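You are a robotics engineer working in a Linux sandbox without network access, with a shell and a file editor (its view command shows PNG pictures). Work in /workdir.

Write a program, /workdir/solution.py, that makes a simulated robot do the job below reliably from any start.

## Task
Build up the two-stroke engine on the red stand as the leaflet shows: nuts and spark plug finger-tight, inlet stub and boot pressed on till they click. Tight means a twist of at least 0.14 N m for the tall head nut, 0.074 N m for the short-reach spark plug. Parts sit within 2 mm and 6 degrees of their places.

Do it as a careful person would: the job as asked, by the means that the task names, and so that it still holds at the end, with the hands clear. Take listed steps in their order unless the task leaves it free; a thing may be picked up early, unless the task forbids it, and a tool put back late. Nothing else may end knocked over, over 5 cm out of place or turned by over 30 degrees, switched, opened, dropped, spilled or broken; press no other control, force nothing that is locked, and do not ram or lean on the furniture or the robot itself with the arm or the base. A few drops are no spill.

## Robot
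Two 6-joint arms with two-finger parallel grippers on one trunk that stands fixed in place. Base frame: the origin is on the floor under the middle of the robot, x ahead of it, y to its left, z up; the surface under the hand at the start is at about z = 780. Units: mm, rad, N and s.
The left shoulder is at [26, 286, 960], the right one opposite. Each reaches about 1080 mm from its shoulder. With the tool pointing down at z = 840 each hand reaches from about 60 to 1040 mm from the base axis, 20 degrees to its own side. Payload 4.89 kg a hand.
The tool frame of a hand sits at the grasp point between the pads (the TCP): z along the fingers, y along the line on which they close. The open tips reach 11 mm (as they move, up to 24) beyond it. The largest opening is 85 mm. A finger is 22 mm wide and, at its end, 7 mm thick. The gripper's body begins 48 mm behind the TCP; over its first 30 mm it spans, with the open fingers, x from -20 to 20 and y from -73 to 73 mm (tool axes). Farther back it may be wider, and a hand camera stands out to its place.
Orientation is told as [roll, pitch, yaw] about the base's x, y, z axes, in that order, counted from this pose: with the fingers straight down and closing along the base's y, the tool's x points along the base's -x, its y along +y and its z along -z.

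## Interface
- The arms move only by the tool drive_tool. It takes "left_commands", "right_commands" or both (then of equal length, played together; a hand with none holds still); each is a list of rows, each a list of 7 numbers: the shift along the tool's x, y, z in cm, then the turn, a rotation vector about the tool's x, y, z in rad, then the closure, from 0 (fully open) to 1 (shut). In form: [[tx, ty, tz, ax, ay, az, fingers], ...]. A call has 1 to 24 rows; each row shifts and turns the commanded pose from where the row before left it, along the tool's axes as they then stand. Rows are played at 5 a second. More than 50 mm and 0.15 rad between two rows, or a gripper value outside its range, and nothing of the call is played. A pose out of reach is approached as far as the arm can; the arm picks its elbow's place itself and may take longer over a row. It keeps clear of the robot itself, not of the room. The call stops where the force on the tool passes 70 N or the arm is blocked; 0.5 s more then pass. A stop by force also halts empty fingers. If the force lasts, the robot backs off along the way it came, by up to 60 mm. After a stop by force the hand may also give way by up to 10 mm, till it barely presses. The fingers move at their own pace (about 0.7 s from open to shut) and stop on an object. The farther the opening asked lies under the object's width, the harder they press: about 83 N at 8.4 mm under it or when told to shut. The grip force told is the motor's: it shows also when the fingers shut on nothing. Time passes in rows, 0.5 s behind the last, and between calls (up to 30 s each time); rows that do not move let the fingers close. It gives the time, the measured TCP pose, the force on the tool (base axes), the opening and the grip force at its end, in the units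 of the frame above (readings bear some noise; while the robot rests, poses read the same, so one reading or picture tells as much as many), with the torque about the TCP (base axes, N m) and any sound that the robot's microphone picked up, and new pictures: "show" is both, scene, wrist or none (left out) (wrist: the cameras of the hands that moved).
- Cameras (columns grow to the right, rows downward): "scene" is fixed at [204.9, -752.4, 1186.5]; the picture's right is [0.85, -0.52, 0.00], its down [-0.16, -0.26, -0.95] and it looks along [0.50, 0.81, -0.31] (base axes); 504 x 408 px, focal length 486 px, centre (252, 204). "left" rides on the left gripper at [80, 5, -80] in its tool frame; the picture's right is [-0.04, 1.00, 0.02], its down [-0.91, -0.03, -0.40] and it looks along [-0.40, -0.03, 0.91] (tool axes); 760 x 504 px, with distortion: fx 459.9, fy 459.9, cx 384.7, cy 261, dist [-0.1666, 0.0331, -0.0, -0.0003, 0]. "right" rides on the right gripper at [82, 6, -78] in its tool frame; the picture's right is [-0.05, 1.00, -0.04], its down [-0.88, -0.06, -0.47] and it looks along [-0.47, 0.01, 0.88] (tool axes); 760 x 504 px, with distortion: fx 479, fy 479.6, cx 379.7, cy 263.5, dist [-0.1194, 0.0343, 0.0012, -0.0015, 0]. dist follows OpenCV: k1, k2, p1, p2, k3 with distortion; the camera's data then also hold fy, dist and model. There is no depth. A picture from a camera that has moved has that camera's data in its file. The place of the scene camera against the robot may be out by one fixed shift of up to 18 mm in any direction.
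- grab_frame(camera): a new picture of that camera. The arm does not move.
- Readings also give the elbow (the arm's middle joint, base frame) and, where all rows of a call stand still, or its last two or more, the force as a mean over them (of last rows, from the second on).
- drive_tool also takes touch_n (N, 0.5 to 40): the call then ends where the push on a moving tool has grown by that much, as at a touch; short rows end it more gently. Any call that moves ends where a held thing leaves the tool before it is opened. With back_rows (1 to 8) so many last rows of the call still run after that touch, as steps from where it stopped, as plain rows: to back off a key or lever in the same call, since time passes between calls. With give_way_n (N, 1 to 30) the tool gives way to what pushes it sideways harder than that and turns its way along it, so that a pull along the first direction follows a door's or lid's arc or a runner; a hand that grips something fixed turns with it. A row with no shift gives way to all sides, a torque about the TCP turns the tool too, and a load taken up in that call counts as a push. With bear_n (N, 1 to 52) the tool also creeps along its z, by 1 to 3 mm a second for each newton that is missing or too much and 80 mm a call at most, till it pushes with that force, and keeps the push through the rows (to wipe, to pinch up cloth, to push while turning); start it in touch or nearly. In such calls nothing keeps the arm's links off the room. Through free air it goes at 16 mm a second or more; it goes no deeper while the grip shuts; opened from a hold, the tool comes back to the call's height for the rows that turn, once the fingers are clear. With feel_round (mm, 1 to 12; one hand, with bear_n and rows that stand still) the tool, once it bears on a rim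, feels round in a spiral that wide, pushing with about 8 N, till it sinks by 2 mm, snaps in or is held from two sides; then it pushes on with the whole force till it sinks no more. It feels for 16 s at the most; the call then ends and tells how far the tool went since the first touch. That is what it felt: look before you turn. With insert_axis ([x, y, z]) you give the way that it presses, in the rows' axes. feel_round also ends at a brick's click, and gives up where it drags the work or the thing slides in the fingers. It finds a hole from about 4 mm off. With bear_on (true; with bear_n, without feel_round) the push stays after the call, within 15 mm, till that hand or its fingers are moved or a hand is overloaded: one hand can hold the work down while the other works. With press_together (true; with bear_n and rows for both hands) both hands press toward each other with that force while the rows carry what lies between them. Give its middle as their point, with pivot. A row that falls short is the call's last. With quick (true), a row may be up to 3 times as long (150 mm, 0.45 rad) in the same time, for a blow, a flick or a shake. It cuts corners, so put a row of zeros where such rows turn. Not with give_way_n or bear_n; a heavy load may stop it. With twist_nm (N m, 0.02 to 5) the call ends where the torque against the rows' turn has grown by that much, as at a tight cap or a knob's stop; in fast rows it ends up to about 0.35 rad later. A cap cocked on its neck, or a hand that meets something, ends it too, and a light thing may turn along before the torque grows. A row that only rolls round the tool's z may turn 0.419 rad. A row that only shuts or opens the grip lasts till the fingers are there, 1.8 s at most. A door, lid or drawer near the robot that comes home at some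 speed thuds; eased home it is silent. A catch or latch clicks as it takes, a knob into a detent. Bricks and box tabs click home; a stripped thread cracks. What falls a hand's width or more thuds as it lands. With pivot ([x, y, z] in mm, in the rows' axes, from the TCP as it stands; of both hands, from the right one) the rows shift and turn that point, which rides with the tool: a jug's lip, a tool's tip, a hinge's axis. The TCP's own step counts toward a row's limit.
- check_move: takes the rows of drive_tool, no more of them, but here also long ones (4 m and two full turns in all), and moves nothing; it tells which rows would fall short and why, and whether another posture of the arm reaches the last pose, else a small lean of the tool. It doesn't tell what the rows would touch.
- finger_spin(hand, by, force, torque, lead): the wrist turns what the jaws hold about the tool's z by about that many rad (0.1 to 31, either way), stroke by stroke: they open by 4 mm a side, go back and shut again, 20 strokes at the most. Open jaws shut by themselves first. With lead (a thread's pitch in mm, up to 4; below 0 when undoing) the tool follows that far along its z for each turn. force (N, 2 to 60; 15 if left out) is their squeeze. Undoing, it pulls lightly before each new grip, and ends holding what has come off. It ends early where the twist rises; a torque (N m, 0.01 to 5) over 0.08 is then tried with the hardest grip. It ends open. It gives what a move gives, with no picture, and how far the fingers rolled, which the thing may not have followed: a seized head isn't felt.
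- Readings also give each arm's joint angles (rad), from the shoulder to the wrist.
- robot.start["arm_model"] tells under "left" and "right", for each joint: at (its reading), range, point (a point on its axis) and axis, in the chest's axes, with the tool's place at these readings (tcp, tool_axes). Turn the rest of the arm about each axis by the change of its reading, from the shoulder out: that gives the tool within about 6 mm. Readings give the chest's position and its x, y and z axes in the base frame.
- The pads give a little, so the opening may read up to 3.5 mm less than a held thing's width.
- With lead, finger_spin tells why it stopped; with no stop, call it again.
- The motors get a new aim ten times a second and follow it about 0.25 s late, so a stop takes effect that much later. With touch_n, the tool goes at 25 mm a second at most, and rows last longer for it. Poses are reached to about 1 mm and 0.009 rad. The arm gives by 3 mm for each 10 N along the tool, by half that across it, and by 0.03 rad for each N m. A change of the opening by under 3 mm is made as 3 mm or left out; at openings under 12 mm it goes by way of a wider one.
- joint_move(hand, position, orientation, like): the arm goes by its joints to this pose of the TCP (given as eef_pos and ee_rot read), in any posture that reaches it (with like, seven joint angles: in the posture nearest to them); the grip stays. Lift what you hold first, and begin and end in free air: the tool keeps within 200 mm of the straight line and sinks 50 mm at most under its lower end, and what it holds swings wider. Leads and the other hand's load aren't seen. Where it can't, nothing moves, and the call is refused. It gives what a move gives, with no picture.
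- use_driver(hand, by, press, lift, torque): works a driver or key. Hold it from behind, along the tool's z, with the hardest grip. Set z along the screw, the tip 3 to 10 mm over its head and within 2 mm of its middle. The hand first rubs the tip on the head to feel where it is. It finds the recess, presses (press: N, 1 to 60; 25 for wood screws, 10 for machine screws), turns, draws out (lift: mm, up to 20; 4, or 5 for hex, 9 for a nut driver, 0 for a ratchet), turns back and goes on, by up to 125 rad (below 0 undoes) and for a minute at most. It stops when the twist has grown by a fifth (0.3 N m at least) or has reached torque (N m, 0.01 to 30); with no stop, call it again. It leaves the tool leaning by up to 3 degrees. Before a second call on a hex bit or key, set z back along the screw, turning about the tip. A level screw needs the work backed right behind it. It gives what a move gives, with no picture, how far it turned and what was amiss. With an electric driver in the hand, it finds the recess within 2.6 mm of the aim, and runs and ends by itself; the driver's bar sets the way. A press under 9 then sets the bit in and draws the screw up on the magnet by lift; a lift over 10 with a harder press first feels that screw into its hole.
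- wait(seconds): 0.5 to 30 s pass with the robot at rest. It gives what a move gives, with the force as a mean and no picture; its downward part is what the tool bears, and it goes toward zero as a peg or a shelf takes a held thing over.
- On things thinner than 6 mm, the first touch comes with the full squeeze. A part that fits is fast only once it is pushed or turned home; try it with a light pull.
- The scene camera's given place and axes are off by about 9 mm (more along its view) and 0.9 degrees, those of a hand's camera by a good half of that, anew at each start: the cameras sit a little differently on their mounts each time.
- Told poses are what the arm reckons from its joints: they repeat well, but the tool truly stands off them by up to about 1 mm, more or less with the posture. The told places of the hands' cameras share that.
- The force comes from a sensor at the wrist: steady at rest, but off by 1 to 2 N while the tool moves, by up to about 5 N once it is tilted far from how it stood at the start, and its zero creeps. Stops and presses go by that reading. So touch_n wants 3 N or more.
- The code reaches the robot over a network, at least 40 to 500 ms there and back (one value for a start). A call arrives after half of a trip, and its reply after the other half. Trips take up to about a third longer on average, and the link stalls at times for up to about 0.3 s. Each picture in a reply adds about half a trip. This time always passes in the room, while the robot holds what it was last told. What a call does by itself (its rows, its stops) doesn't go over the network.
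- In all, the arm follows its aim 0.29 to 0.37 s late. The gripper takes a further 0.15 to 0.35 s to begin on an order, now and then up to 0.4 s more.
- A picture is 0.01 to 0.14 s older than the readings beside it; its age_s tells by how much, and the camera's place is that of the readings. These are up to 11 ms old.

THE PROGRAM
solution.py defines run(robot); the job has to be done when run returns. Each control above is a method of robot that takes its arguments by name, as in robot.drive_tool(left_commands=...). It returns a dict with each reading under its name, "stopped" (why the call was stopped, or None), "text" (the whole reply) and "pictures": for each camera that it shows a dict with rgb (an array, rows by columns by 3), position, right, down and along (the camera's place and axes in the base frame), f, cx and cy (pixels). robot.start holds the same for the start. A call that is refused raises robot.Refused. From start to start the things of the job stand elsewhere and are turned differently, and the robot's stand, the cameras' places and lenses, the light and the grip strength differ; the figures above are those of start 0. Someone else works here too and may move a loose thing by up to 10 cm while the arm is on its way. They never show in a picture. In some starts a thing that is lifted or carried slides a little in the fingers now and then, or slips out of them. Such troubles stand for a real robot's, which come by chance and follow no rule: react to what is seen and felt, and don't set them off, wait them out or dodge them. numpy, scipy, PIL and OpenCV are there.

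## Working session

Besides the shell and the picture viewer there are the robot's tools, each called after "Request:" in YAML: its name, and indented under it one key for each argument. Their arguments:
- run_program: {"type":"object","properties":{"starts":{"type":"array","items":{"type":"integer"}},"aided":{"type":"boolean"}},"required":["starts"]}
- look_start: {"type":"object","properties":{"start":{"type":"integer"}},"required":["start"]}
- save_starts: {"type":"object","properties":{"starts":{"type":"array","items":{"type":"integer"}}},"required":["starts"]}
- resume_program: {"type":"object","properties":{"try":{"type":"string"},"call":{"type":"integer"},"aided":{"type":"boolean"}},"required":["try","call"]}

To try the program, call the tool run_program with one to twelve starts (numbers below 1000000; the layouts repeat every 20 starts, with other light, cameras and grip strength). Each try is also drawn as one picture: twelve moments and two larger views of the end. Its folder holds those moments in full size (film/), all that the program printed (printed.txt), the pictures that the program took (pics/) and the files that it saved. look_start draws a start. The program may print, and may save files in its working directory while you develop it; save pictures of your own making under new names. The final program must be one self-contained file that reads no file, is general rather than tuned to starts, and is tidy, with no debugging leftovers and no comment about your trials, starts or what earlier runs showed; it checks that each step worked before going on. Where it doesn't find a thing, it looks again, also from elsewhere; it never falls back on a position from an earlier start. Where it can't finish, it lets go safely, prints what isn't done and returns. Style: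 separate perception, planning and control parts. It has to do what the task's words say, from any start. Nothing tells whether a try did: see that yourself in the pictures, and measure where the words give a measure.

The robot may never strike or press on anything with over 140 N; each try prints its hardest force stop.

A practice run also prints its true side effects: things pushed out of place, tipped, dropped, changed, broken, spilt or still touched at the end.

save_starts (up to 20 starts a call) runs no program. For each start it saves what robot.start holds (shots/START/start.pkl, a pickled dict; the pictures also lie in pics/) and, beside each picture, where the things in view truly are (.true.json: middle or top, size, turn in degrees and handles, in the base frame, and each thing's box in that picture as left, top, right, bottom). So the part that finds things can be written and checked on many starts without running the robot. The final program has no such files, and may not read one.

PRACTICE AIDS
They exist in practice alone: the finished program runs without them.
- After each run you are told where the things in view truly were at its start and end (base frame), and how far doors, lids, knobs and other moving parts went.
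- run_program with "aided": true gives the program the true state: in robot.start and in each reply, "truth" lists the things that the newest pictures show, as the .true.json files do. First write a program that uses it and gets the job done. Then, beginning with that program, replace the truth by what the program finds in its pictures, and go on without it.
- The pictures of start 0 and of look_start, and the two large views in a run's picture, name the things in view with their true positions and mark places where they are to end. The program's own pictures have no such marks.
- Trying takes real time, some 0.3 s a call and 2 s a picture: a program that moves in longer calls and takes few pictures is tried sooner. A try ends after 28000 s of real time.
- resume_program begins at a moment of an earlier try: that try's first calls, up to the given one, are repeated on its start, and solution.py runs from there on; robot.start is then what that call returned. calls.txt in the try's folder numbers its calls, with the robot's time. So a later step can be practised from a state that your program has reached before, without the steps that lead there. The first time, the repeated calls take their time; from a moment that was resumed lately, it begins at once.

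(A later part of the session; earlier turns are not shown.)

Request:
run_program:
  starts: [9,29,49,69,89,109,1009]
  aided: true

```text
start 9: the program ran to its end; ended at 127 s after 43 calls; force stops 0; side effects: none; picture: runs/028_start9/film.png
truly, at the start (base frame, mm): reed valve block middle [343.0, -225.0, 807.0], turned 154.0 degrees; green base gasket middle [350.0, 295.0, 803.0], turned -87.0 degrees; finned cylinder barrel middle [550.0, 289.0, 826.0], turned 22.0 degrees; copper head gasket middle [342.0, 425.0, 803.0], turned 113.0 degrees; cylinder head middle [485.0, 434.0, 810.0], turned -87.0 degrees; hollow dowel middle [538.0, -67.0, 794.0], turned -12.0 degrees; head washer middle [355.0, -51.0, 797.0], turned 97.0 degrees; hollow dowel middle [442.0, -107.0, 794.0], turned 149.0 degrees; head washer middle [355.0, -93.0, 797.0], turned 82.0 degrees; head washer middle [355.0, -137.0, 797.0], turned -95.0 degrees; rubber inlet stub middle [491.0, -140.0, 803.0], turned 94.0 degrees; tall head nut middle [414.0, -164.0, 794.0], turned 139.0 degrees; tall head nut middle [562.0, -170.0, 794.0], turned -48.0 degrees; tall head nut middle [497.0, -201.0, 794.0], turned -86.0 degrees; tall head nut middle [507.0, -258.0, 785.0], turned 100.0 degrees; short-reach spark plug middle [556.0, -245.0, 797.0], turned -23.0 degrees
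truly, at the end (base frame, mm): reed valve block middle [338.0, -232.0, 807.0], turned 156.0 degrees; green base gasket middle [350.0, 295.0, 803.0], turned -87.0 degrees; finned cylinder barrel middle [550.0, 289.0, 826.0], turned 22.0 degrees; copper head gasket middle [342.0, 425.0, 803.0], turned 113.0 degrees; cylinder head middle [485.0, 434.0, 810.0], turned -87.0 degrees; hollow dowel middle [527.0, -67.0, 792.0], turned -88.0 degrees; head washer middle [344.0, -57.0, 797.0], turned 99.0 degrees; hollow dowel middle [434.0, -111.0, 794.0], turned 151.0 degrees; head washer middle [346.0, -100.0, 797.0], turned 83.0 degrees; head washer middle [347.0, -143.0, 797.0], turned -93.0 degrees; head washer middle [349.0, -186.0, 797.0], turned -87.0 degrees; rubber inlet stub middle [483.0, -142.0, 803.0], turned 96.0 degrees; tall head nut middle [409.0, -165.0, 794.0], turned 57.0 degrees; tall head nut middle [558.0, -168.0, 794.0], turned 38.0 degrees; tall head nut middle [495.0, -203.0, 794.0], turned 0.0 degrees; tall head nut middle [507.0, -258.0, 785.0], turned 100.0 degrees
-1.9  -0.78]
  engine 0.79 [474.66 116.6  778.28] y-86.6 t0.0 s 0.9749
  engine 0.79 [474.66 116.6  778.28] y-86.6 t0.0 s 0.9749
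  cal 11 1476 0.21 [ 0.54 -0.73 -6.71] [ 2.9  -0.82 -1.77]
  engine 0.79 [474.58 116.68 778.38] y-86.5 t0.0 s 0.9747
  engine 0.79 [474.58 116.68 778.38] y-86.5 t0.0 s 0.9747
  search do81 bo70 wa88 wa87 wa87 wa87 sp60 do75 re78 in78 nu56 nu55 nu54 nu51
FISH (2.5, 3, 2.5, 1)
    TRUE [('holl', [538.0, -67.0, 794.0], [787.0, 801.0]), ('holl', [442.0, -107.0, 794.0], [787.0, 801.0])]
[ 452.3  -131.59  778.38] -1.5634504068908375 [5.73 9.32 7.  ] 5.973228556408139e-06
    again #11 0.79 [ 0.01 -0.35  0.  ] 0 deg
      102 to5 d[ -0.6   0.5 -24. ] F[-0.2 -0.3  0.6] Tz0.02 w21.6/0  
the fingers missed the dowel
  search bo69 sp60 in77 wa83 wa83 re74 do71 wa81 nu58 wa79 nu57 nu56 nu54 do44
    TRUE [('holl', [527.0, -67.0, 792.0], [786.0, 798.0]), ('holl', [434.0, -111.0, 794.0], [787.0, 801.0])]
[ 444.6  -135.04  778.38] -1.534409062769467
                                                                                                                                                                                                                                                                                                                                                                                                                                                                                                                                                                                                                                                                                                                                                                                                                                                                                                                                                                                                                                                                                                                                                                                                                                                                                                                                                                                                                                                                                                                                                            
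END real 338 step None

start 29: the program ran to its end; ended at 112 s after 41 calls; force stops 0; side effects: none; picture: runs/028_start29/film.png
truly, at the start (base frame, mm): reed valve block middle [343.0, -225.0, 807.0], turned 154.0 degrees; green base gasket middle [350.0, 295.0, 803.0], turned -87.0 degrees; finned cylinder barrel middle [550.0, 289.0, 826.0], turned 22.0 degrees; copper head gasket middle [342.0, 425.0, 803.0], turned 113.0 degrees; cylinder head middle [485.0, 434.0, 810.0], turned -87.0 degrees; hollow dowel middle [538.0, -67.0, 794.0], turned -12.0 degrees; hollow dowel middle [442.0, -107.0, 794.0], turned 149.0 degrees; head washer middle [355.0, -137.0, 797.0], turned -95.0 degrees; head washer middle [355.0, -180.0, 797.0], turned -89.0 degrees; rubber inlet stub middle [491.0, -140.0, 803.0], turned 94.0 degrees; tall head nut middle [421.0, -175.0, 794.0], turned 70.0 degrees; tall head nut middle [563.0, -154.0, 794.0], turned 145.0 degrees; tall head nut middle [493.0, -193.0, 794.0], turned 176.0 degrees; tall head nut middle [507.0, -258.0, 785.0], turned 100.0 degrees; short-reach spark plug middle [556.0, -245.0, 797.0], turned -23.0 degrees; spark plug boot middle [452.0, -214.0, 797.0], turned -15.0 degrees
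truly, at the end (base frame, mm): reed valve block middle [343.0, -228.0, 807.0], turned 154.0 degrees; green base gasket middle [350.0, 295.0, 803.0], turned -87.0 degrees; finned cylinder barrel middle [550.0, 289.0, 826.0], turned 22.0 degrees; copper head gasket middle [342.0, 425.0, 803.0], turned 113.0 degrees; cylinder head middle [485.0, 434.0, 810.0], turned -87.0 degrees; hollow dowel middle [535.0, -67.0, 794.0], turned -6.0 degrees; head washer middle [353.0, -54.0, 797.0], turned 98.0 degrees; hollow dowel middle [441.0, -109.0, 794.0], turned 150.0 degrees; head washer middle [353.0, -97.0, 797.0], turned 82.0 degrees; head washer middle [354.0, -140.0, 797.0], turned -94.0 degrees; head washer middle [355.0, -183.0, 797.0], turned -88.0 degrees; rubber inlet stub middle [490.0, -141.0, 803.0], turned 95.0 degrees; tall head nut middle [425.0, -178.0, 794.0], turned -14.0 degrees; tall head nut middle [564.0, -152.0, 794.0], turned 62.0 degrees; tall head nut middle [493.0, -192.0, 794.0], turned 93.0 degrees; tall head nut middle [507.0, -258.0, 785.0], turned 100.0 degrees
1.3 ] [6.31 7.11 0.16]
  engine 0.78 [474.78 116.07 778.79] y-86.5 t0.0 s 0.9734
  engine 0.78 [474.78 116.07 778.79] y-86.5 t0.0 s 0.9734
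  cal 11 2739 0.20 [-1.72 -3.54 -1.71] [6.11 5.59 1.62]
  engine 0.79 [474.83 116.04 778.29] y-86.6 t0.0 s 0.9750
  engine 0.79 [474.83 116.04 778.29] y-86.6 t0.0 s 0.9750
  search bo72 sp64 in80 wa88 do76 wa87 wa87 re79 wa86 do73 nu60 nu58 nu57 nu56
FISH (4.0, 3, 2.5, 0)
    TRUE [('holl', [538.0, -67.0, 794.0], [787.0, 801.0]), ('holl', [442.0, -107.0, 794.0], [787.0, 801.0])]
[ 452.06 -132.28  778.29] -1.5649933492454224 [5.56 9.51 7.  ] 9.04363000375561e-06
    again #11 0.72 [0.21 0.15 0.  ] 0 deg
      90 to5 d[ -0.4  -0.1 -24.3] F[0.2 0.  0. ] Tz0.01 w21.6/0  
the fingers missed the dowel
  search sp64 in82 do78 bo68 nu63 re77 wa84 nu61 wa84 wa83 wa83 nu60 nu59 do71
    TRUE [('holl', [535.0, -67.0, 794.0], [787.0, 801.0]), ('holl', [441.0, -109.0, 794.0], [787.0, 801.0])]
[ 451.39 -134.38  778.29] -1.5534645791310142
                                                                                                                                                                                                                                                                                                                                                                                                                                                                                                                                                                                                                                                                                                                                                                                                                                                                                                                                                                                                                                                                                                                                                                                                                                                                                                                                                                                                                                                                                                                                                            
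END real 368 step None

start 49: the program ran to its end; ended at 129 s after 44 calls; force stops 0; side effects: none; picture: runs/028_start49/film.png
truly, at the start (base frame, mm): reed valve block middle [343.0, -225.0, 807.0], turned 154.0 degrees; green base gasket middle [350.0, 295.0, 803.0], turned -87.0 degrees; finned cylinder barrel middle [550.0, 289.0, 826.0], turned 22.0 degrees; copper head gasket middle [342.0, 425.0, 803.0], turned 113.0 degrees; cylinder head middle [485.0, 434.0, 810.0], turned -87.0 degrees; hollow dowel middle [538.0, -67.0, 794.0], turned -12.0 degrees; head washer middle [355.0, -51.0, 797.0], turned 97.0 degrees; hollow dowel middle [442.0, -107.0, 794.0], turned 149.0 degrees; head washer middle [355.0, -93.0, 797.0], turned 82.0 degrees; head washer middle [355.0, -137.0, 797.0], turned -95.0 degrees; head washer middle [355.0, -180.0, 797.0], turned -89.0 degrees; rubber inlet stub middle [491.0, -140.0, 803.0], turned 94.0 degrees; tall head nut middle [414.0, -164.0, 794.0], turned 139.0 degrees; tall head nut middle [562.0, -170.0, 794.0], turned -48.0 degrees; tall head nut middle [497.0, -201.0, 794.0], turned -86.0 degrees; tall head nut middle [507.0, -258.0, 785.0], turned 100.0 degrees
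truly, at the end (base frame, mm): reed valve block middle [333.0, -235.0, 807.0], turned 157.0 degrees; green base gasket middle [350.0, 295.0, 803.0], turned -87.0 degrees; finned cylinder barrel middle [550.0, 289.0, 826.0], turned 22.0 degrees; copper head gasket middle [342.0, 425.0, 803.0], turned 113.0 degrees; cylinder head middle [485.0, 434.0, 810.0], turned -87.0 degrees; hollow dowel middle [516.0, -67.0, 794.0], turned -10.0 degrees; head washer middle [337.0, -61.0, 797.0], turned 100.0 degrees; hollow dowel middle [427.0, -113.0, 794.0], turned 152.0 degrees; head washer middle [339.0, -103.0, 797.0], turned 84.0 degrees; head washer middle [341.0, -147.0, 797.0], turned -92.0 degrees; head washer middle [343.0, -190.0, 797.0], turned -86.0 degrees; rubber inlet stub middle [477.0, -143.0, 803.0], turned 97.0 degrees; tall head nut middle [403.0, -168.0, 794.0], turned 58.0 degrees; tall head nut middle [552.0, -168.0, 794.0], turned 39.0 degrees; tall head nut middle [490.0, -204.0, 794.0], turned 1.0 degrees; tall head nut middle [507.0, -258.0, 785.0], turned 100.0 degrees
2 -1.43 -1.56]
  engine 0.70 [475.3  116.36 779.1 ] y-86.5 t0.0 s 0.9776
  engine 0.70 [475.31 116.36 779.1 ] y-86.5 t0.0 s 0.9776
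  cal 11 2030 0.23 [-0.81  2.51  9.77] [ 4.77 -1.89 -1.57]
  engine 0.71 [475.25 116.37 778.59] y-86.4 t0.0 s 0.9761
  engine 0.71 [475.25 116.37 778.59] y-86.4 t0.0 s 0.9761
  search bo69 wa85 wa83 wa82 wa81 do71 in70 sp50 re66 do58 nu45 nu41 nu41 nu41
FISH (4.0, 4, 2.5, 0)
    TRUE [('holl', [538.0, -67.0, 794.0], [787.0, 801.0]), ('holl', [442.0, -107.0, 794.0], [787.0, 801.0])]
[ 453.23 -132.1   778.59] -1.5632037454183352 [5.59 9.27 7.  ] 6.35485172732386e-06
    again #11 0.75 [-0.17 -0.13  0.  ] 0 deg
      103 to5 d[ -0.4   0.2 -24.4] F[0.6 0.2 1.1] Tz-0.02 w22.4/0  
the fingers missed the dowel
  search do75 bo65 wa81 wa80 wa78 wa78 in70 sp51 do60 re62 nu49 nu46 nu44 nu41
    TRUE [('holl', [516.0, -67.0, 794.0], [787.0, 801.0]), ('holl', [427.0, -113.0, 794.0], [787.0, 801.0])]
[ 438.87 -137.39  778.59] -1.5163990220027554
                                                                                                                                                                                                                                                                                                                                                                                                                                                                                                                                                                                                                                                                                                                                                                                                                                                                                                                                                                                                                                                                                                                                                                                                                                                                                                                                                                                                                                                                                                                                                            
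END real 359 step None

start 69: the program ran to its end; ended at 121 s after 44 calls; force stops 0; side effects: none; picture: runs/028_start69/film.png
truly, at the start (base frame, mm): reed valve block middle [343.0, -225.0, 807.0], turned 154.0 degrees; green base gasket middle [350.0, 295.0, 803.0], turned -87.0 degrees; finned cylinder barrel middle [550.0, 289.0, 826.0], turned 22.0 degrees; copper head gasket middle [342.0, 425.0, 803.0], turned 113.0 degrees; cylinder head middle [485.0, 434.0, 810.0], turned -87.0 degrees; hollow dowel middle [538.0, -67.0, 794.0], turned -12.0 degrees; head washer middle [355.0, -51.0, 797.0], turned 97.0 degrees; hollow dowel middle [442.0, -107.0, 794.0], turned 149.0 degrees; head washer middle [355.0, -93.0, 797.0], turned 82.0 degrees; head washer middle [355.0, -137.0, 797.0], turned -95.0 degrees; head washer middle [355.0, -180.0, 797.0], turned -89.0 degrees; rubber inlet stub middle [491.0, -140.0, 803.0], turned 94.0 degrees; tall head nut middle [421.0, -175.0, 794.0], turned 70.0 degrees; tall head nut middle [563.0, -154.0, 794.0], turned 145.0 degrees; tall head nut middle [493.0, -194.0, 794.0], turned 176.0 degrees; tall head nut middle [507.0, -258.0, 785.0], turned 100.0 degrees
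truly, at the end (base frame, mm): reed valve block middle [332.0, -238.0, 807.0], turned 157.0 degrees; green base gasket middle [350.0, 295.0, 803.0], turned -87.0 degrees; finned cylinder barrel middle [550.0, 289.0, 826.0], turned 22.0 degrees; copper head gasket middle [342.0, 425.0, 803.0], turned 113.0 degrees; cylinder head middle [485.0, 434.0, 810.0], turned -87.0 degrees; hollow dowel middle [511.0, -68.0, 794.0], turned -10.0 degrees; head washer middle [333.0, -63.0, 797.0], turned 101.0 degrees; hollow dowel middle [424.0, -114.0, 794.0], turned 153.0 degrees; head washer middle [335.0, -106.0, 797.0], turned 85.0 degrees; head washer middle [339.0, -149.0, 797.0], turned -92.0 degrees; head washer middle [341.0, -192.0, 797.0], turned -85.0 degrees; rubber inlet stub middle [474.0, -144.0, 803.0], turned 97.0 degrees; tall head nut middle [411.0, -184.0, 794.0], turned -11.0 degrees; tall head nut middle [548.0, -150.0, 794.0], turned 65.0 degrees; tall head nut middle [479.0, -201.0, 794.0], turned -96.0 degrees; tall head nut middle [507.0, -258.0, 785.0], turned 100.0 degrees
 3.67 -0.82]
  engine 0.72 [474.83 116.62 778.63] y-86.7 t0.0 s 0.9758
  engine 0.72 [474.83 116.61 778.63] y-86.7 t0.0 s 0.9757
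  cal 11 2478 0.24 [ 1.37 -2.22 -1.33] [-6.75  3.99 -2.  ]
  engine 0.72 [474.82 116.63 778.23] y-86.6 t0.0 s 0.9748
  engine 0.72 [474.82 116.63 778.23] y-86.6 t0.0 s 0.9748
  search bo69 wa88 wa87 wa86 wa86 sp57 in73 re73 do65 nu51 nu50 nu48 do54 nu44
FISH (4.0, 3, 2.5, 1)
    TRUE [('holl', [538.0, -67.0, 794.0], [787.0, 801.0]), ('holl', [442.0, -107.0, 794.0], [787.0, 801.0])]
[ 452.3  -131.66  778.23] -1.5644093359896711 [5.64 9.72 7.  ] 4.993178784586938e-06
    again #11 0.75 [-0.05 -0.26  0.  ] 0 deg
      96 to5 d[  0.4  -0.6 -22.5] F[-0.3 -0.6  0.5] Tz0.02 w22.0/0  
the fingers missed the dowel
  search bo68 wa85 wa85 wa85 wa84 sp55 do69 in71 re69 nu55 nu54 nu50 nu50 do56
    TRUE [('holl', [511.0, -68.0, 794.0], [787.0, 801.0]), ('holl', [424.0, -114.0, 794.0], [787.0, 801.0])]
[ 435.45 -137.97  778.23] -1.5018299796684673
                                                                                                                                                                                                                                                                                                                                                                                                                                                                                                                                                                                                                                                                                                                                                                                                                                                                                                                                                                                                                                                                                                                                                                                                                                                                                                                                                                                                                                                                                                                                                            
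END real 375 step None

start 89: the program ran to its end; ended at 111 s after 41 calls; force stops 0; side effects: none; picture: runs/028_start89/film.png
truly, at the start (base frame, mm): reed valve block middle [343.0, -225.0, 807.0], turned 154.0 degrees; green base gasket middle [350.0, 295.0, 803.0], turned -87.0 degrees; finned cylinder barrel middle [550.0, 289.0, 826.0], turned 22.0 degrees; copper head gasket middle [342.0, 425.0, 803.0], turned 113.0 degrees; cylinder head middle [485.0, 434.0, 810.0], turned -87.0 degrees; hollow dowel middle [538.0, -67.0, 794.0], turned -12.0 degrees; head washer middle [355.0, -51.0, 797.0], turned 97.0 degrees; hollow dowel middle [442.0, -107.0, 794.0], turned 149.0 degrees; head washer middle [355.0, -93.0, 797.0], turned 82.0 degrees; head washer middle [355.0, -137.0, 797.0], turned -95.0 degrees; head washer middle [355.0, -180.0, 797.0], turned -89.0 degrees; rubber inlet stub middle [491.0, -140.0, 803.0], turned 94.0 degrees; tall head nut middle [421.0, -175.0, 794.0], turned 70.0 degrees; tall head nut middle [563.0, -154.0, 794.0], turned 145.0 degrees; tall head nut middle [493.0, -193.0, 794.0], turned 176.0 degrees; tall head nut middle [507.0, -258.0, 785.0], turned 100.0 degrees
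truly, at the end (base frame, mm): reed valve block middle [336.0, -232.0, 807.0], turned 155.0 degrees; green base gasket middle [350.0, 295.0, 803.0], turned -87.0 degrees; finned cylinder barrel middle [550.0, 289.0, 826.0], turned 22.0 degrees; copper head gasket middle [342.0, 425.0, 803.0], turned 113.0 degrees; cylinder head middle [485.0, 434.0, 810.0], turned -87.0 degrees; hollow dowel middle [520.0, -67.0, 794.0], turned -11.0 degrees; head washer middle [343.0, -57.0, 797.0], turned 99.0 degrees; hollow dowel middle [432.0, -111.0, 794.0], turned 151.0 degrees; head washer middle [344.0, -100.0, 797.0], turned 83.0 degrees; head washer middle [346.0, -143.0, 797.0], turned -93.0 degrees; head washer middle [347.0, -186.0, 797.0], turned -87.0 degrees; rubber inlet stub middle [482.0, -142.0, 803.0], turned 96.0 degrees; tall head nut middle [417.0, -180.0, 794.0], turned -13.0 degrees; tall head nut middle [555.0, -151.0, 794.0], turned 63.0 degrees; tall head nut middle [485.0, -192.0, 794.0], turned 94.0 degrees; tall head nut middle [507.0, -258.0, 785.0], turned 100.0 degrees
15] [4.98 3.61 8.48]
  engine 0.73 [474.21 116.32 777.13] y-86.7 t0.0 s 0.9759
  engine 0.73 [474.21 116.32 777.13] y-86.7 t0.0 s 0.9759
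  cal 11 2477 0.21 [ 5.56  3.72 -2.99] [4.54 4.42 7.04]
  engine 0.73 [474.19 116.32 777.11] y-86.6 t0.0 s 0.9754
  engine 0.73 [474.18 116.32 777.11] y-86.6 t0.0 s 0.9754
  search wa87 wa86 wa85 wa85 in73 sp54 bo59 re70 do64 do58 nu45 nu39 nu38
FISH (2.5, 4, 2.5, 1)
    TRUE [('holl', [538.0, -67.0, 794.0], [787.0, 801.0]), ('holl', [442.0, -107.0, 794.0], [787.0, 801.0])]
[ 451.46 -132.17  777.11] -1.5639949355968725 [5.22 9.63 7.  ] 6.546970627783996e-06
    again #11 0.80 [-0.25 -0.36  0.  ] 0 deg
      89 to5 d[ -0.4   0.7 -23.7] F[-0.1  0.5  0.2] Tz0.03 w21.6/0  
the fingers missed the dowel
  search wa88 wa88 wa87 wa86 in72 bo60 sp54 re69 do66 nu52 do61 nu47 nu44 nu43
    TRUE [('holl', [520.0, -67.0, 794.0], [787.0, 801.0]), ('holl', [432.0, -111.0, 794.0], [787.0, 801.0])]
[ 442.62 -135.61  777.11] -1.5350444194546753
                                                                                                                                                                                                                                                                                                                                                                                                                                                                                                                                                                                                                                                                                                                                                                                                                                                                                                                                                                                                                                                                                                                                                                                                                                                                                                                                                                                                                                                                                                                                                            
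END real 340 step None

start 109: the program ran to its end; ended at 111 s after 44 calls; force stops 0; side effects: none; picture: runs/028_start109/film.png
truly, at the start (base frame, mm): reed valve block middle [343.0, -225.0, 807.0], turned 154.0 degrees; green base gasket middle [350.0, 295.0, 803.0], turned -87.0 degrees; finned cylinder barrel middle [550.0, 289.0, 826.0], turned 22.0 degrees; copper head gasket middle [342.0, 425.0, 803.0], turned 113.0 degrees; cylinder head middle [485.0, 434.0, 810.0], turned -87.0 degrees; hollow dowel middle [538.0, -67.0, 794.0], turned -12.0 degrees; hollow dowel middle [442.0, -107.0, 794.0], turned 149.0 degrees; head washer middle [355.0, -93.0, 797.0], turned 82.0 degrees; head washer middle [355.0, -137.0, 797.0], turned -95.0 degrees; head washer middle [355.0, -180.0, 797.0], turned -89.0 degrees; rubber inlet stub middle [491.0, -140.0, 803.0], turned 94.0 degrees; tall head nut middle [414.0, -164.0, 794.0], turned 139.0 degrees; tall head nut middle [562.0, -170.0, 794.0], turned -48.0 degrees; tall head nut middle [497.0, -201.0, 794.0], turned -86.0 degrees; tall head nut middle [507.0, -258.0, 785.0], turned 100.0 degrees; short-reach spark plug middle [556.0, -245.0, 797.0], turned -23.0 degrees
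truly, at the end (base frame, mm): reed valve block middle [329.0, -232.0, 807.0], turned 156.0 degrees; green base gasket middle [350.0, 295.0, 803.0], turned -87.0 degrees; finned cylinder barrel middle [550.0, 289.0, 826.0], turned 22.0 degrees; copper head gasket middle [342.0, 425.0, 803.0], turned 113.0 degrees; cylinder head middle [485.0, 434.0, 810.0], turned -87.0 degrees; hollow dowel middle [517.0, -67.0, 796.0], turned -14.0 degrees; head washer middle [335.0, -58.0, 797.0], turned 99.0 degrees; hollow dowel middle [425.0, -111.0, 794.0], turned 151.0 degrees; head washer middle [336.0, -100.0, 797.0], turned 84.0 degrees; head washer middle [338.0, -144.0, 797.0], turned -93.0 degrees; head washer middle [340.0, -187.0, 797.0], turned -87.0 degrees; rubber inlet stub middle [474.0, -142.0, 803.0], turned 96.0 degrees; tall head nut middle [400.0, -166.0, 794.0], turned 57.0 degrees; tall head nut middle [549.0, -167.0, 794.0], turned 38.0 degrees; tall head nut middle [486.0, -203.0, 794.0], turned 0.0 degrees; tall head nut middle [507.0, -258.0, 785.0], turned 100.0 degrees
1.18 8.67 7.44]
  engine 0.73 [475.52 116.92 779.35] y-86.5 t0.0 s 0.9728
  engine 0.73 [475.52 116.92 779.36] y-86.5 t0.0 s 0.9727
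  cal 11 2778 0.24 [ 0.17 -0.75  1.91] [1.03 7.34 7.86]
  engine 0.74 [475.45 116.96 778.75] y-86.6 t0.0 s 0.9748
  engine 0.74 [475.45 116.96 778.75] y-86.6 t0.0 s 0.9748
  search bo74 wa89 wa89 wa86 wa86 do70 sp56 do69 re69 in69 nu53 nu50 nu50 nu45
FISH (4.0, 4, 1.5, 0)
    TRUE [('holl', [538.0, -67.0, 794.0], [787.0, 801.0]), ('holl', [442.0, -107.0, 794.0], [787.0, 801.0])]
[ 453.17 -131.47  778.75] -1.5639144483676268 [5.46 9.57 7.  ] 5.846821464739661e-06
    again #11 0.78 [-0.26 -0.28  0.  ] 0 deg
      90 to5 d[  0.2   0.3 -23.2] F[-0.1 -0.2  0.2] Tz0.03 w21.6/0  
the fingers missed the dowel
  search bo74 wa87 wa87 wa86 wa86 sp58 do72 in70 nu56 re68 nu53 nu52 nu49 do47
    TRUE [('holl', [517.0, -67.0, 796.0], [787.0, 804.0]), ('holl', [425.0, -111.0, 794.0], [787.0, 801.0])]
[ 436.57 -134.79  778.75] -1.5317119182921988
                                                                                                                                                                                                                                                                                                                                                                                                                                                                                                                                                                                                                                                                                                                                                                                                                                                                                                                                                                                                                                                                                                                                                                                                                                                                                                                                                                                                                                                                                                                                                            
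END real 336 step None

start 1009: the program ran to its end; ended at 128 s after 51 calls; force stops 0; side effects: none; picture: runs/028_start1009/film.png
truly, at the start (base frame, mm): reed valve block middle [343.0, -225.0, 807.0], turned 154.0 degrees; green base gasket middle [350.0, 295.0, 803.0], turned -87.0 degrees; finned cylinder barrel middle [550.0, 289.0, 826.0], turned 22.0 degrees; copper head gasket middle [342.0, 425.0, 803.0], turned 113.0 degrees; cylinder head middle [485.0, 434.0, 810.0], turned -87.0 degrees; hollow dowel middle [538.0, -67.0, 794.0], turned -12.0 degrees; hollow dowel middle [442.0, -107.0, 794.0], turned 149.0 degrees; rubber inlet stub middle [491.0, -140.0, 803.0], turned 94.0 degrees; tall head nut middle [414.0, -164.0, 794.0], turned 139.0 degrees; tall head nut middle [562.0, -170.0, 794.0], turned -48.0 degrees; tall head nut middle [497.0, -201.0, 794.0], turned -86.0 degrees; tall head nut middle [507.0, -258.0, 785.0], turned 100.0 degrees; short-reach spark plug middle [556.0, -245.0, 797.0], turned -23.0 degrees; spark plug boot middle [434.0, -218.0, 797.0], turned -8.0 degrees; stand-mounted crankcase middle [476.0, 103.0, 871.0], turned -87.0 degrees; long paper towel middle [732.0, -283.0, 780.0], its own corners [[635.0, -210.0, 779.0], [626.0, -310.0, 779.0], [827.0, -313.0, 781.0], [753.0, -219.0, 781.0]], 100% lying open
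truly, at the end (base frame, mm): reed valve block middle [348.0, -221.0, 807.0], turned 152.0 degrees; green base gasket middle [350.0, 295.0, 803.0], turned -87.0 degrees; finned cylinder barrel middle [550.0, 289.0, 826.0], turned 22.0 degrees; copper head gasket middle [342.0, 425.0, 803.0], turned 113.0 degrees; cylinder head middle [485.0, 434.0, 810.0], turned -87.0 degrees; hollow dowel middle [450.0, -299.0, 785.0], turned -11.0 degrees; head washer middle [366.0, -47.0, 797.0], turned 95.0 degrees; hollow dowel middle [451.0, -107.0, 794.0], turned 148.0 degrees; head washer middle [364.0, -90.0, 797.0], turned 80.0 degrees; head washer middle [363.0, -133.0, 797.0], turned -97.0 degrees; head washer middle [362.0, -176.0, 797.0], turned -90.0 degrees; rubber inlet stub middle [498.0, -140.0, 803.0], turned 92.0 degrees; tall head nut middle [423.0, -159.0, 794.0], turned 53.0 degrees; tall head nut middle [571.0, -171.0, 794.0], turned 35.0 degrees; tall head nut middle [506.0, -202.0, 794.0], turned -4.0 degrees; tall head nut middle [507.0, -258.0, 785.0], turned 100.0 degrees
1] y-86.6 t0.0 s 0.9770
  cal 11 2885 0.21 [ 4.36 -4.5  -2.3 ] [-2.11 -6.83 -4.68]
  engine 0.77 [474.78 116.   778.48] y-86.5 t0.0 s 0.9767
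  engine 0.77 [474.78 116.   778.48] y-86.5 t0.0 s 0.9766
  search bo71 sp63 wa89 wa89 wa88 wa88 do76 do75 re76 in72 nu54 nu51 nu50
FISH (4.0, 4, 1.5, 1)
    TRUE [('holl', [538.0, -67.0, 794.0], [787.0, 801.0]), ('holl', [442.0, -107.0, 794.0], [787.0, 801.0])]
[ 452.44 -132.7   778.48] -1.5630891262733282 [5.43 9.66 7.  ] 1.0595920149393287e-05
    again #11 0.74 [-0.62  0.19  0.  ] 0 deg
      94 to5 d[ -0.6  -0.9 -25. ] F[ 0.2 -0.5  0.4] Tz0.00 w22.1/0  
    hand #12 0.37 [ 0.06  0.4  -0.  ] [ -4.9 -18.9   0. ] w9.9/70
      111 to4 d[ -0.2  -0.1 -19.8] F[0.1 0.2 1. ] Tz0.00 w9.9/71 STOP 
  search bo69 sp61 do77 wa88 wa88 wa88 wa87 re75 do71 in72 nu55 nu55 nu53 nu51
    TRUE [('holl', [450.0, -299.0, 785.0], [778.0, 792.0]), ('holl', [451.0, -107.0, 794.0], [787.0, 801.0])]
[ 460.11 -132.09  778.48] -1.5924385744688239
                                                                                                                                                                                                                                                                                                                                                                                                                                                                                                                                                                                                                                                                                                                                                                                                                                                                                                                                                                                                                                                                                                                                                                                                                                                                                                                                                                                                                                                                                                                                                            
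END real 348 step None
```

```bash
cd /workdir; cat src/f_plan.py; sed -n 1,113p src/a_geometry.py | grep -n "def \|^import\|^from"
```

```text
# =====================================================================================
# Planning: what an arm can reach
# =====================================================================================

class Linkage:
    """The arm's geometry, for the posture with the elbow up in which it starts."""

    def __init__(self, model, chest):
        points, axes = np.array(model["point"], float), np.array(model["axis"], float)
        self.base = points[0] + chest
        self.offset = (points[6] - points[0]) @ axes[1]
        self.hand = abs((np.array(model["tcp"]) - points[5]) @ axes[6])
        self.wrist = abs((points[6] - points[5]) @ axes[5])
        self.span = norm(points[3] - points[0]) + norm(points[4] - points[3])

    def neutral(self, p, axis):
        """The tool's axes with the last joint at zero, the normal of the arm's plane and the forearm's end."""
        centre = p - self.hand * axis
        out = (centre - self.base) * FLAT
        normal = turn_z(heading(out) - np.arcsin(np.clip(self.offset / norm(out), -1, 1)))[:, 1]
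        x = unit(np.cross(normal, axis))
        return np.array([x, np.cross(axis, x), axis]).T, normal, centre + self.wrist * x - self.offset * normal

    def roll(self, pose):
        return heading(self.neutral(pose.p, pose.axis)[0].T @ pose.R[:, 0])

    def reaches(self, pose):
        _, normal, forearm_end = self.neutral(pose.p, pose.axis)
        return (168 < norm(forearm_end - self.base) < self.span - 4 and abs(normal @ pose.axis) < 0.85
                and abs(self.roll(pose)) < 2.9)

    def drawn_in(self, pose):
        """The pose, brought nearer on the level if the arm would have to stretch fully for it."""
        out = self.neutral(pose.p, pose.axis)[2] - self.base
        return pose.shifted(-unit(out * FLAT) * max(0.0, norm(out[:2]) - np.sqrt((self.span - 2) ** 2 - out[2] ** 2)))

    def knuckles(self, pose):
        """Points on the housings of the three wrist joints."""
        _, normal, forearm_end = self.neutral(pose.p, pose.axis)
        middles = np.array([pose.p - self.hand * pose.axis, forearm_end + self.offset * normal, forearm_end])
        return (middles[:, None] + 62 * unit(list(product((-1, 0, 1), repeat=3)))).reshape(-1, 3)

    def strain(self, pose):
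        """A small cost for poses near the joints' limits."""
        _, normal, forearm_end = self.neutral(pose.p, pose.axis)
        stretch = max(0.0, norm(forearm_end - self.base) - self.span + 60) / 30
        return 0.03 * self.roll(pose) ** 2 + 2 * (normal @ pose.axis) ** 4 + stretch ** 2

    def between(self, start, goal, step):
        """Poses along a straight line on which the last joint turns within its range."""
        swing = turn_vector(turn_between(start.axis, goal.axis))
        first, last = self.roll(start), self.roll(goal)
        count = int(np.ceil(max(norm(goal.p - start.p) / step, np.hypot(norm(swing), last - first) / 0.12, 1)))
        poses = []
        for share in np.arange(1, count + 1) / count:
            p = start.p + share * (goal.p - start.p)
            axes = self.neutral(p, turn(share * swing) @ start.axis)[0]
            poses.append(self.drawn_in(Pose(p, axes @ turn_z(first + share * (last - first)))))
        return poses


6:import re
7:from collections import Counter
8:from contextlib import suppress
9:from copy import copy
10:from dataclasses import dataclass, field, replace
11:from functools import cached_property, lru_cache
12:from itertools import compress, product
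14:import cv2
15:import numpy as np
16:from scipy import ndimage
17:from scipy.linalg import block_diag
18:from scipy.optimize import least_squares
19:from scipy.sparse import coo_matrix
20:from scipy.sparse.csgraph import connected_components
21:from scipy.spatial.transform import Rotation
32:def norm(v):
36:def unit(v):
41:def turn(vector):
45:def turn_z(angle):
50:def turn_y(angle):
55:def turn_vector(matrix):
59:def turn_between(a, b):
65:def wrap(angle, period=2 * np.pi):
69:def heading(v):
73:def at_height(p, z):
77:def tool_axes(yaw, lean=0.0):
89:    def __call__(self, points):
92:    def __matmul__(self, other):
95:    def inverse(self):
98:    def shifted(self, by):
102:    def yaw(self):
106:    def axis(self):
110:    def tilt(self):
```

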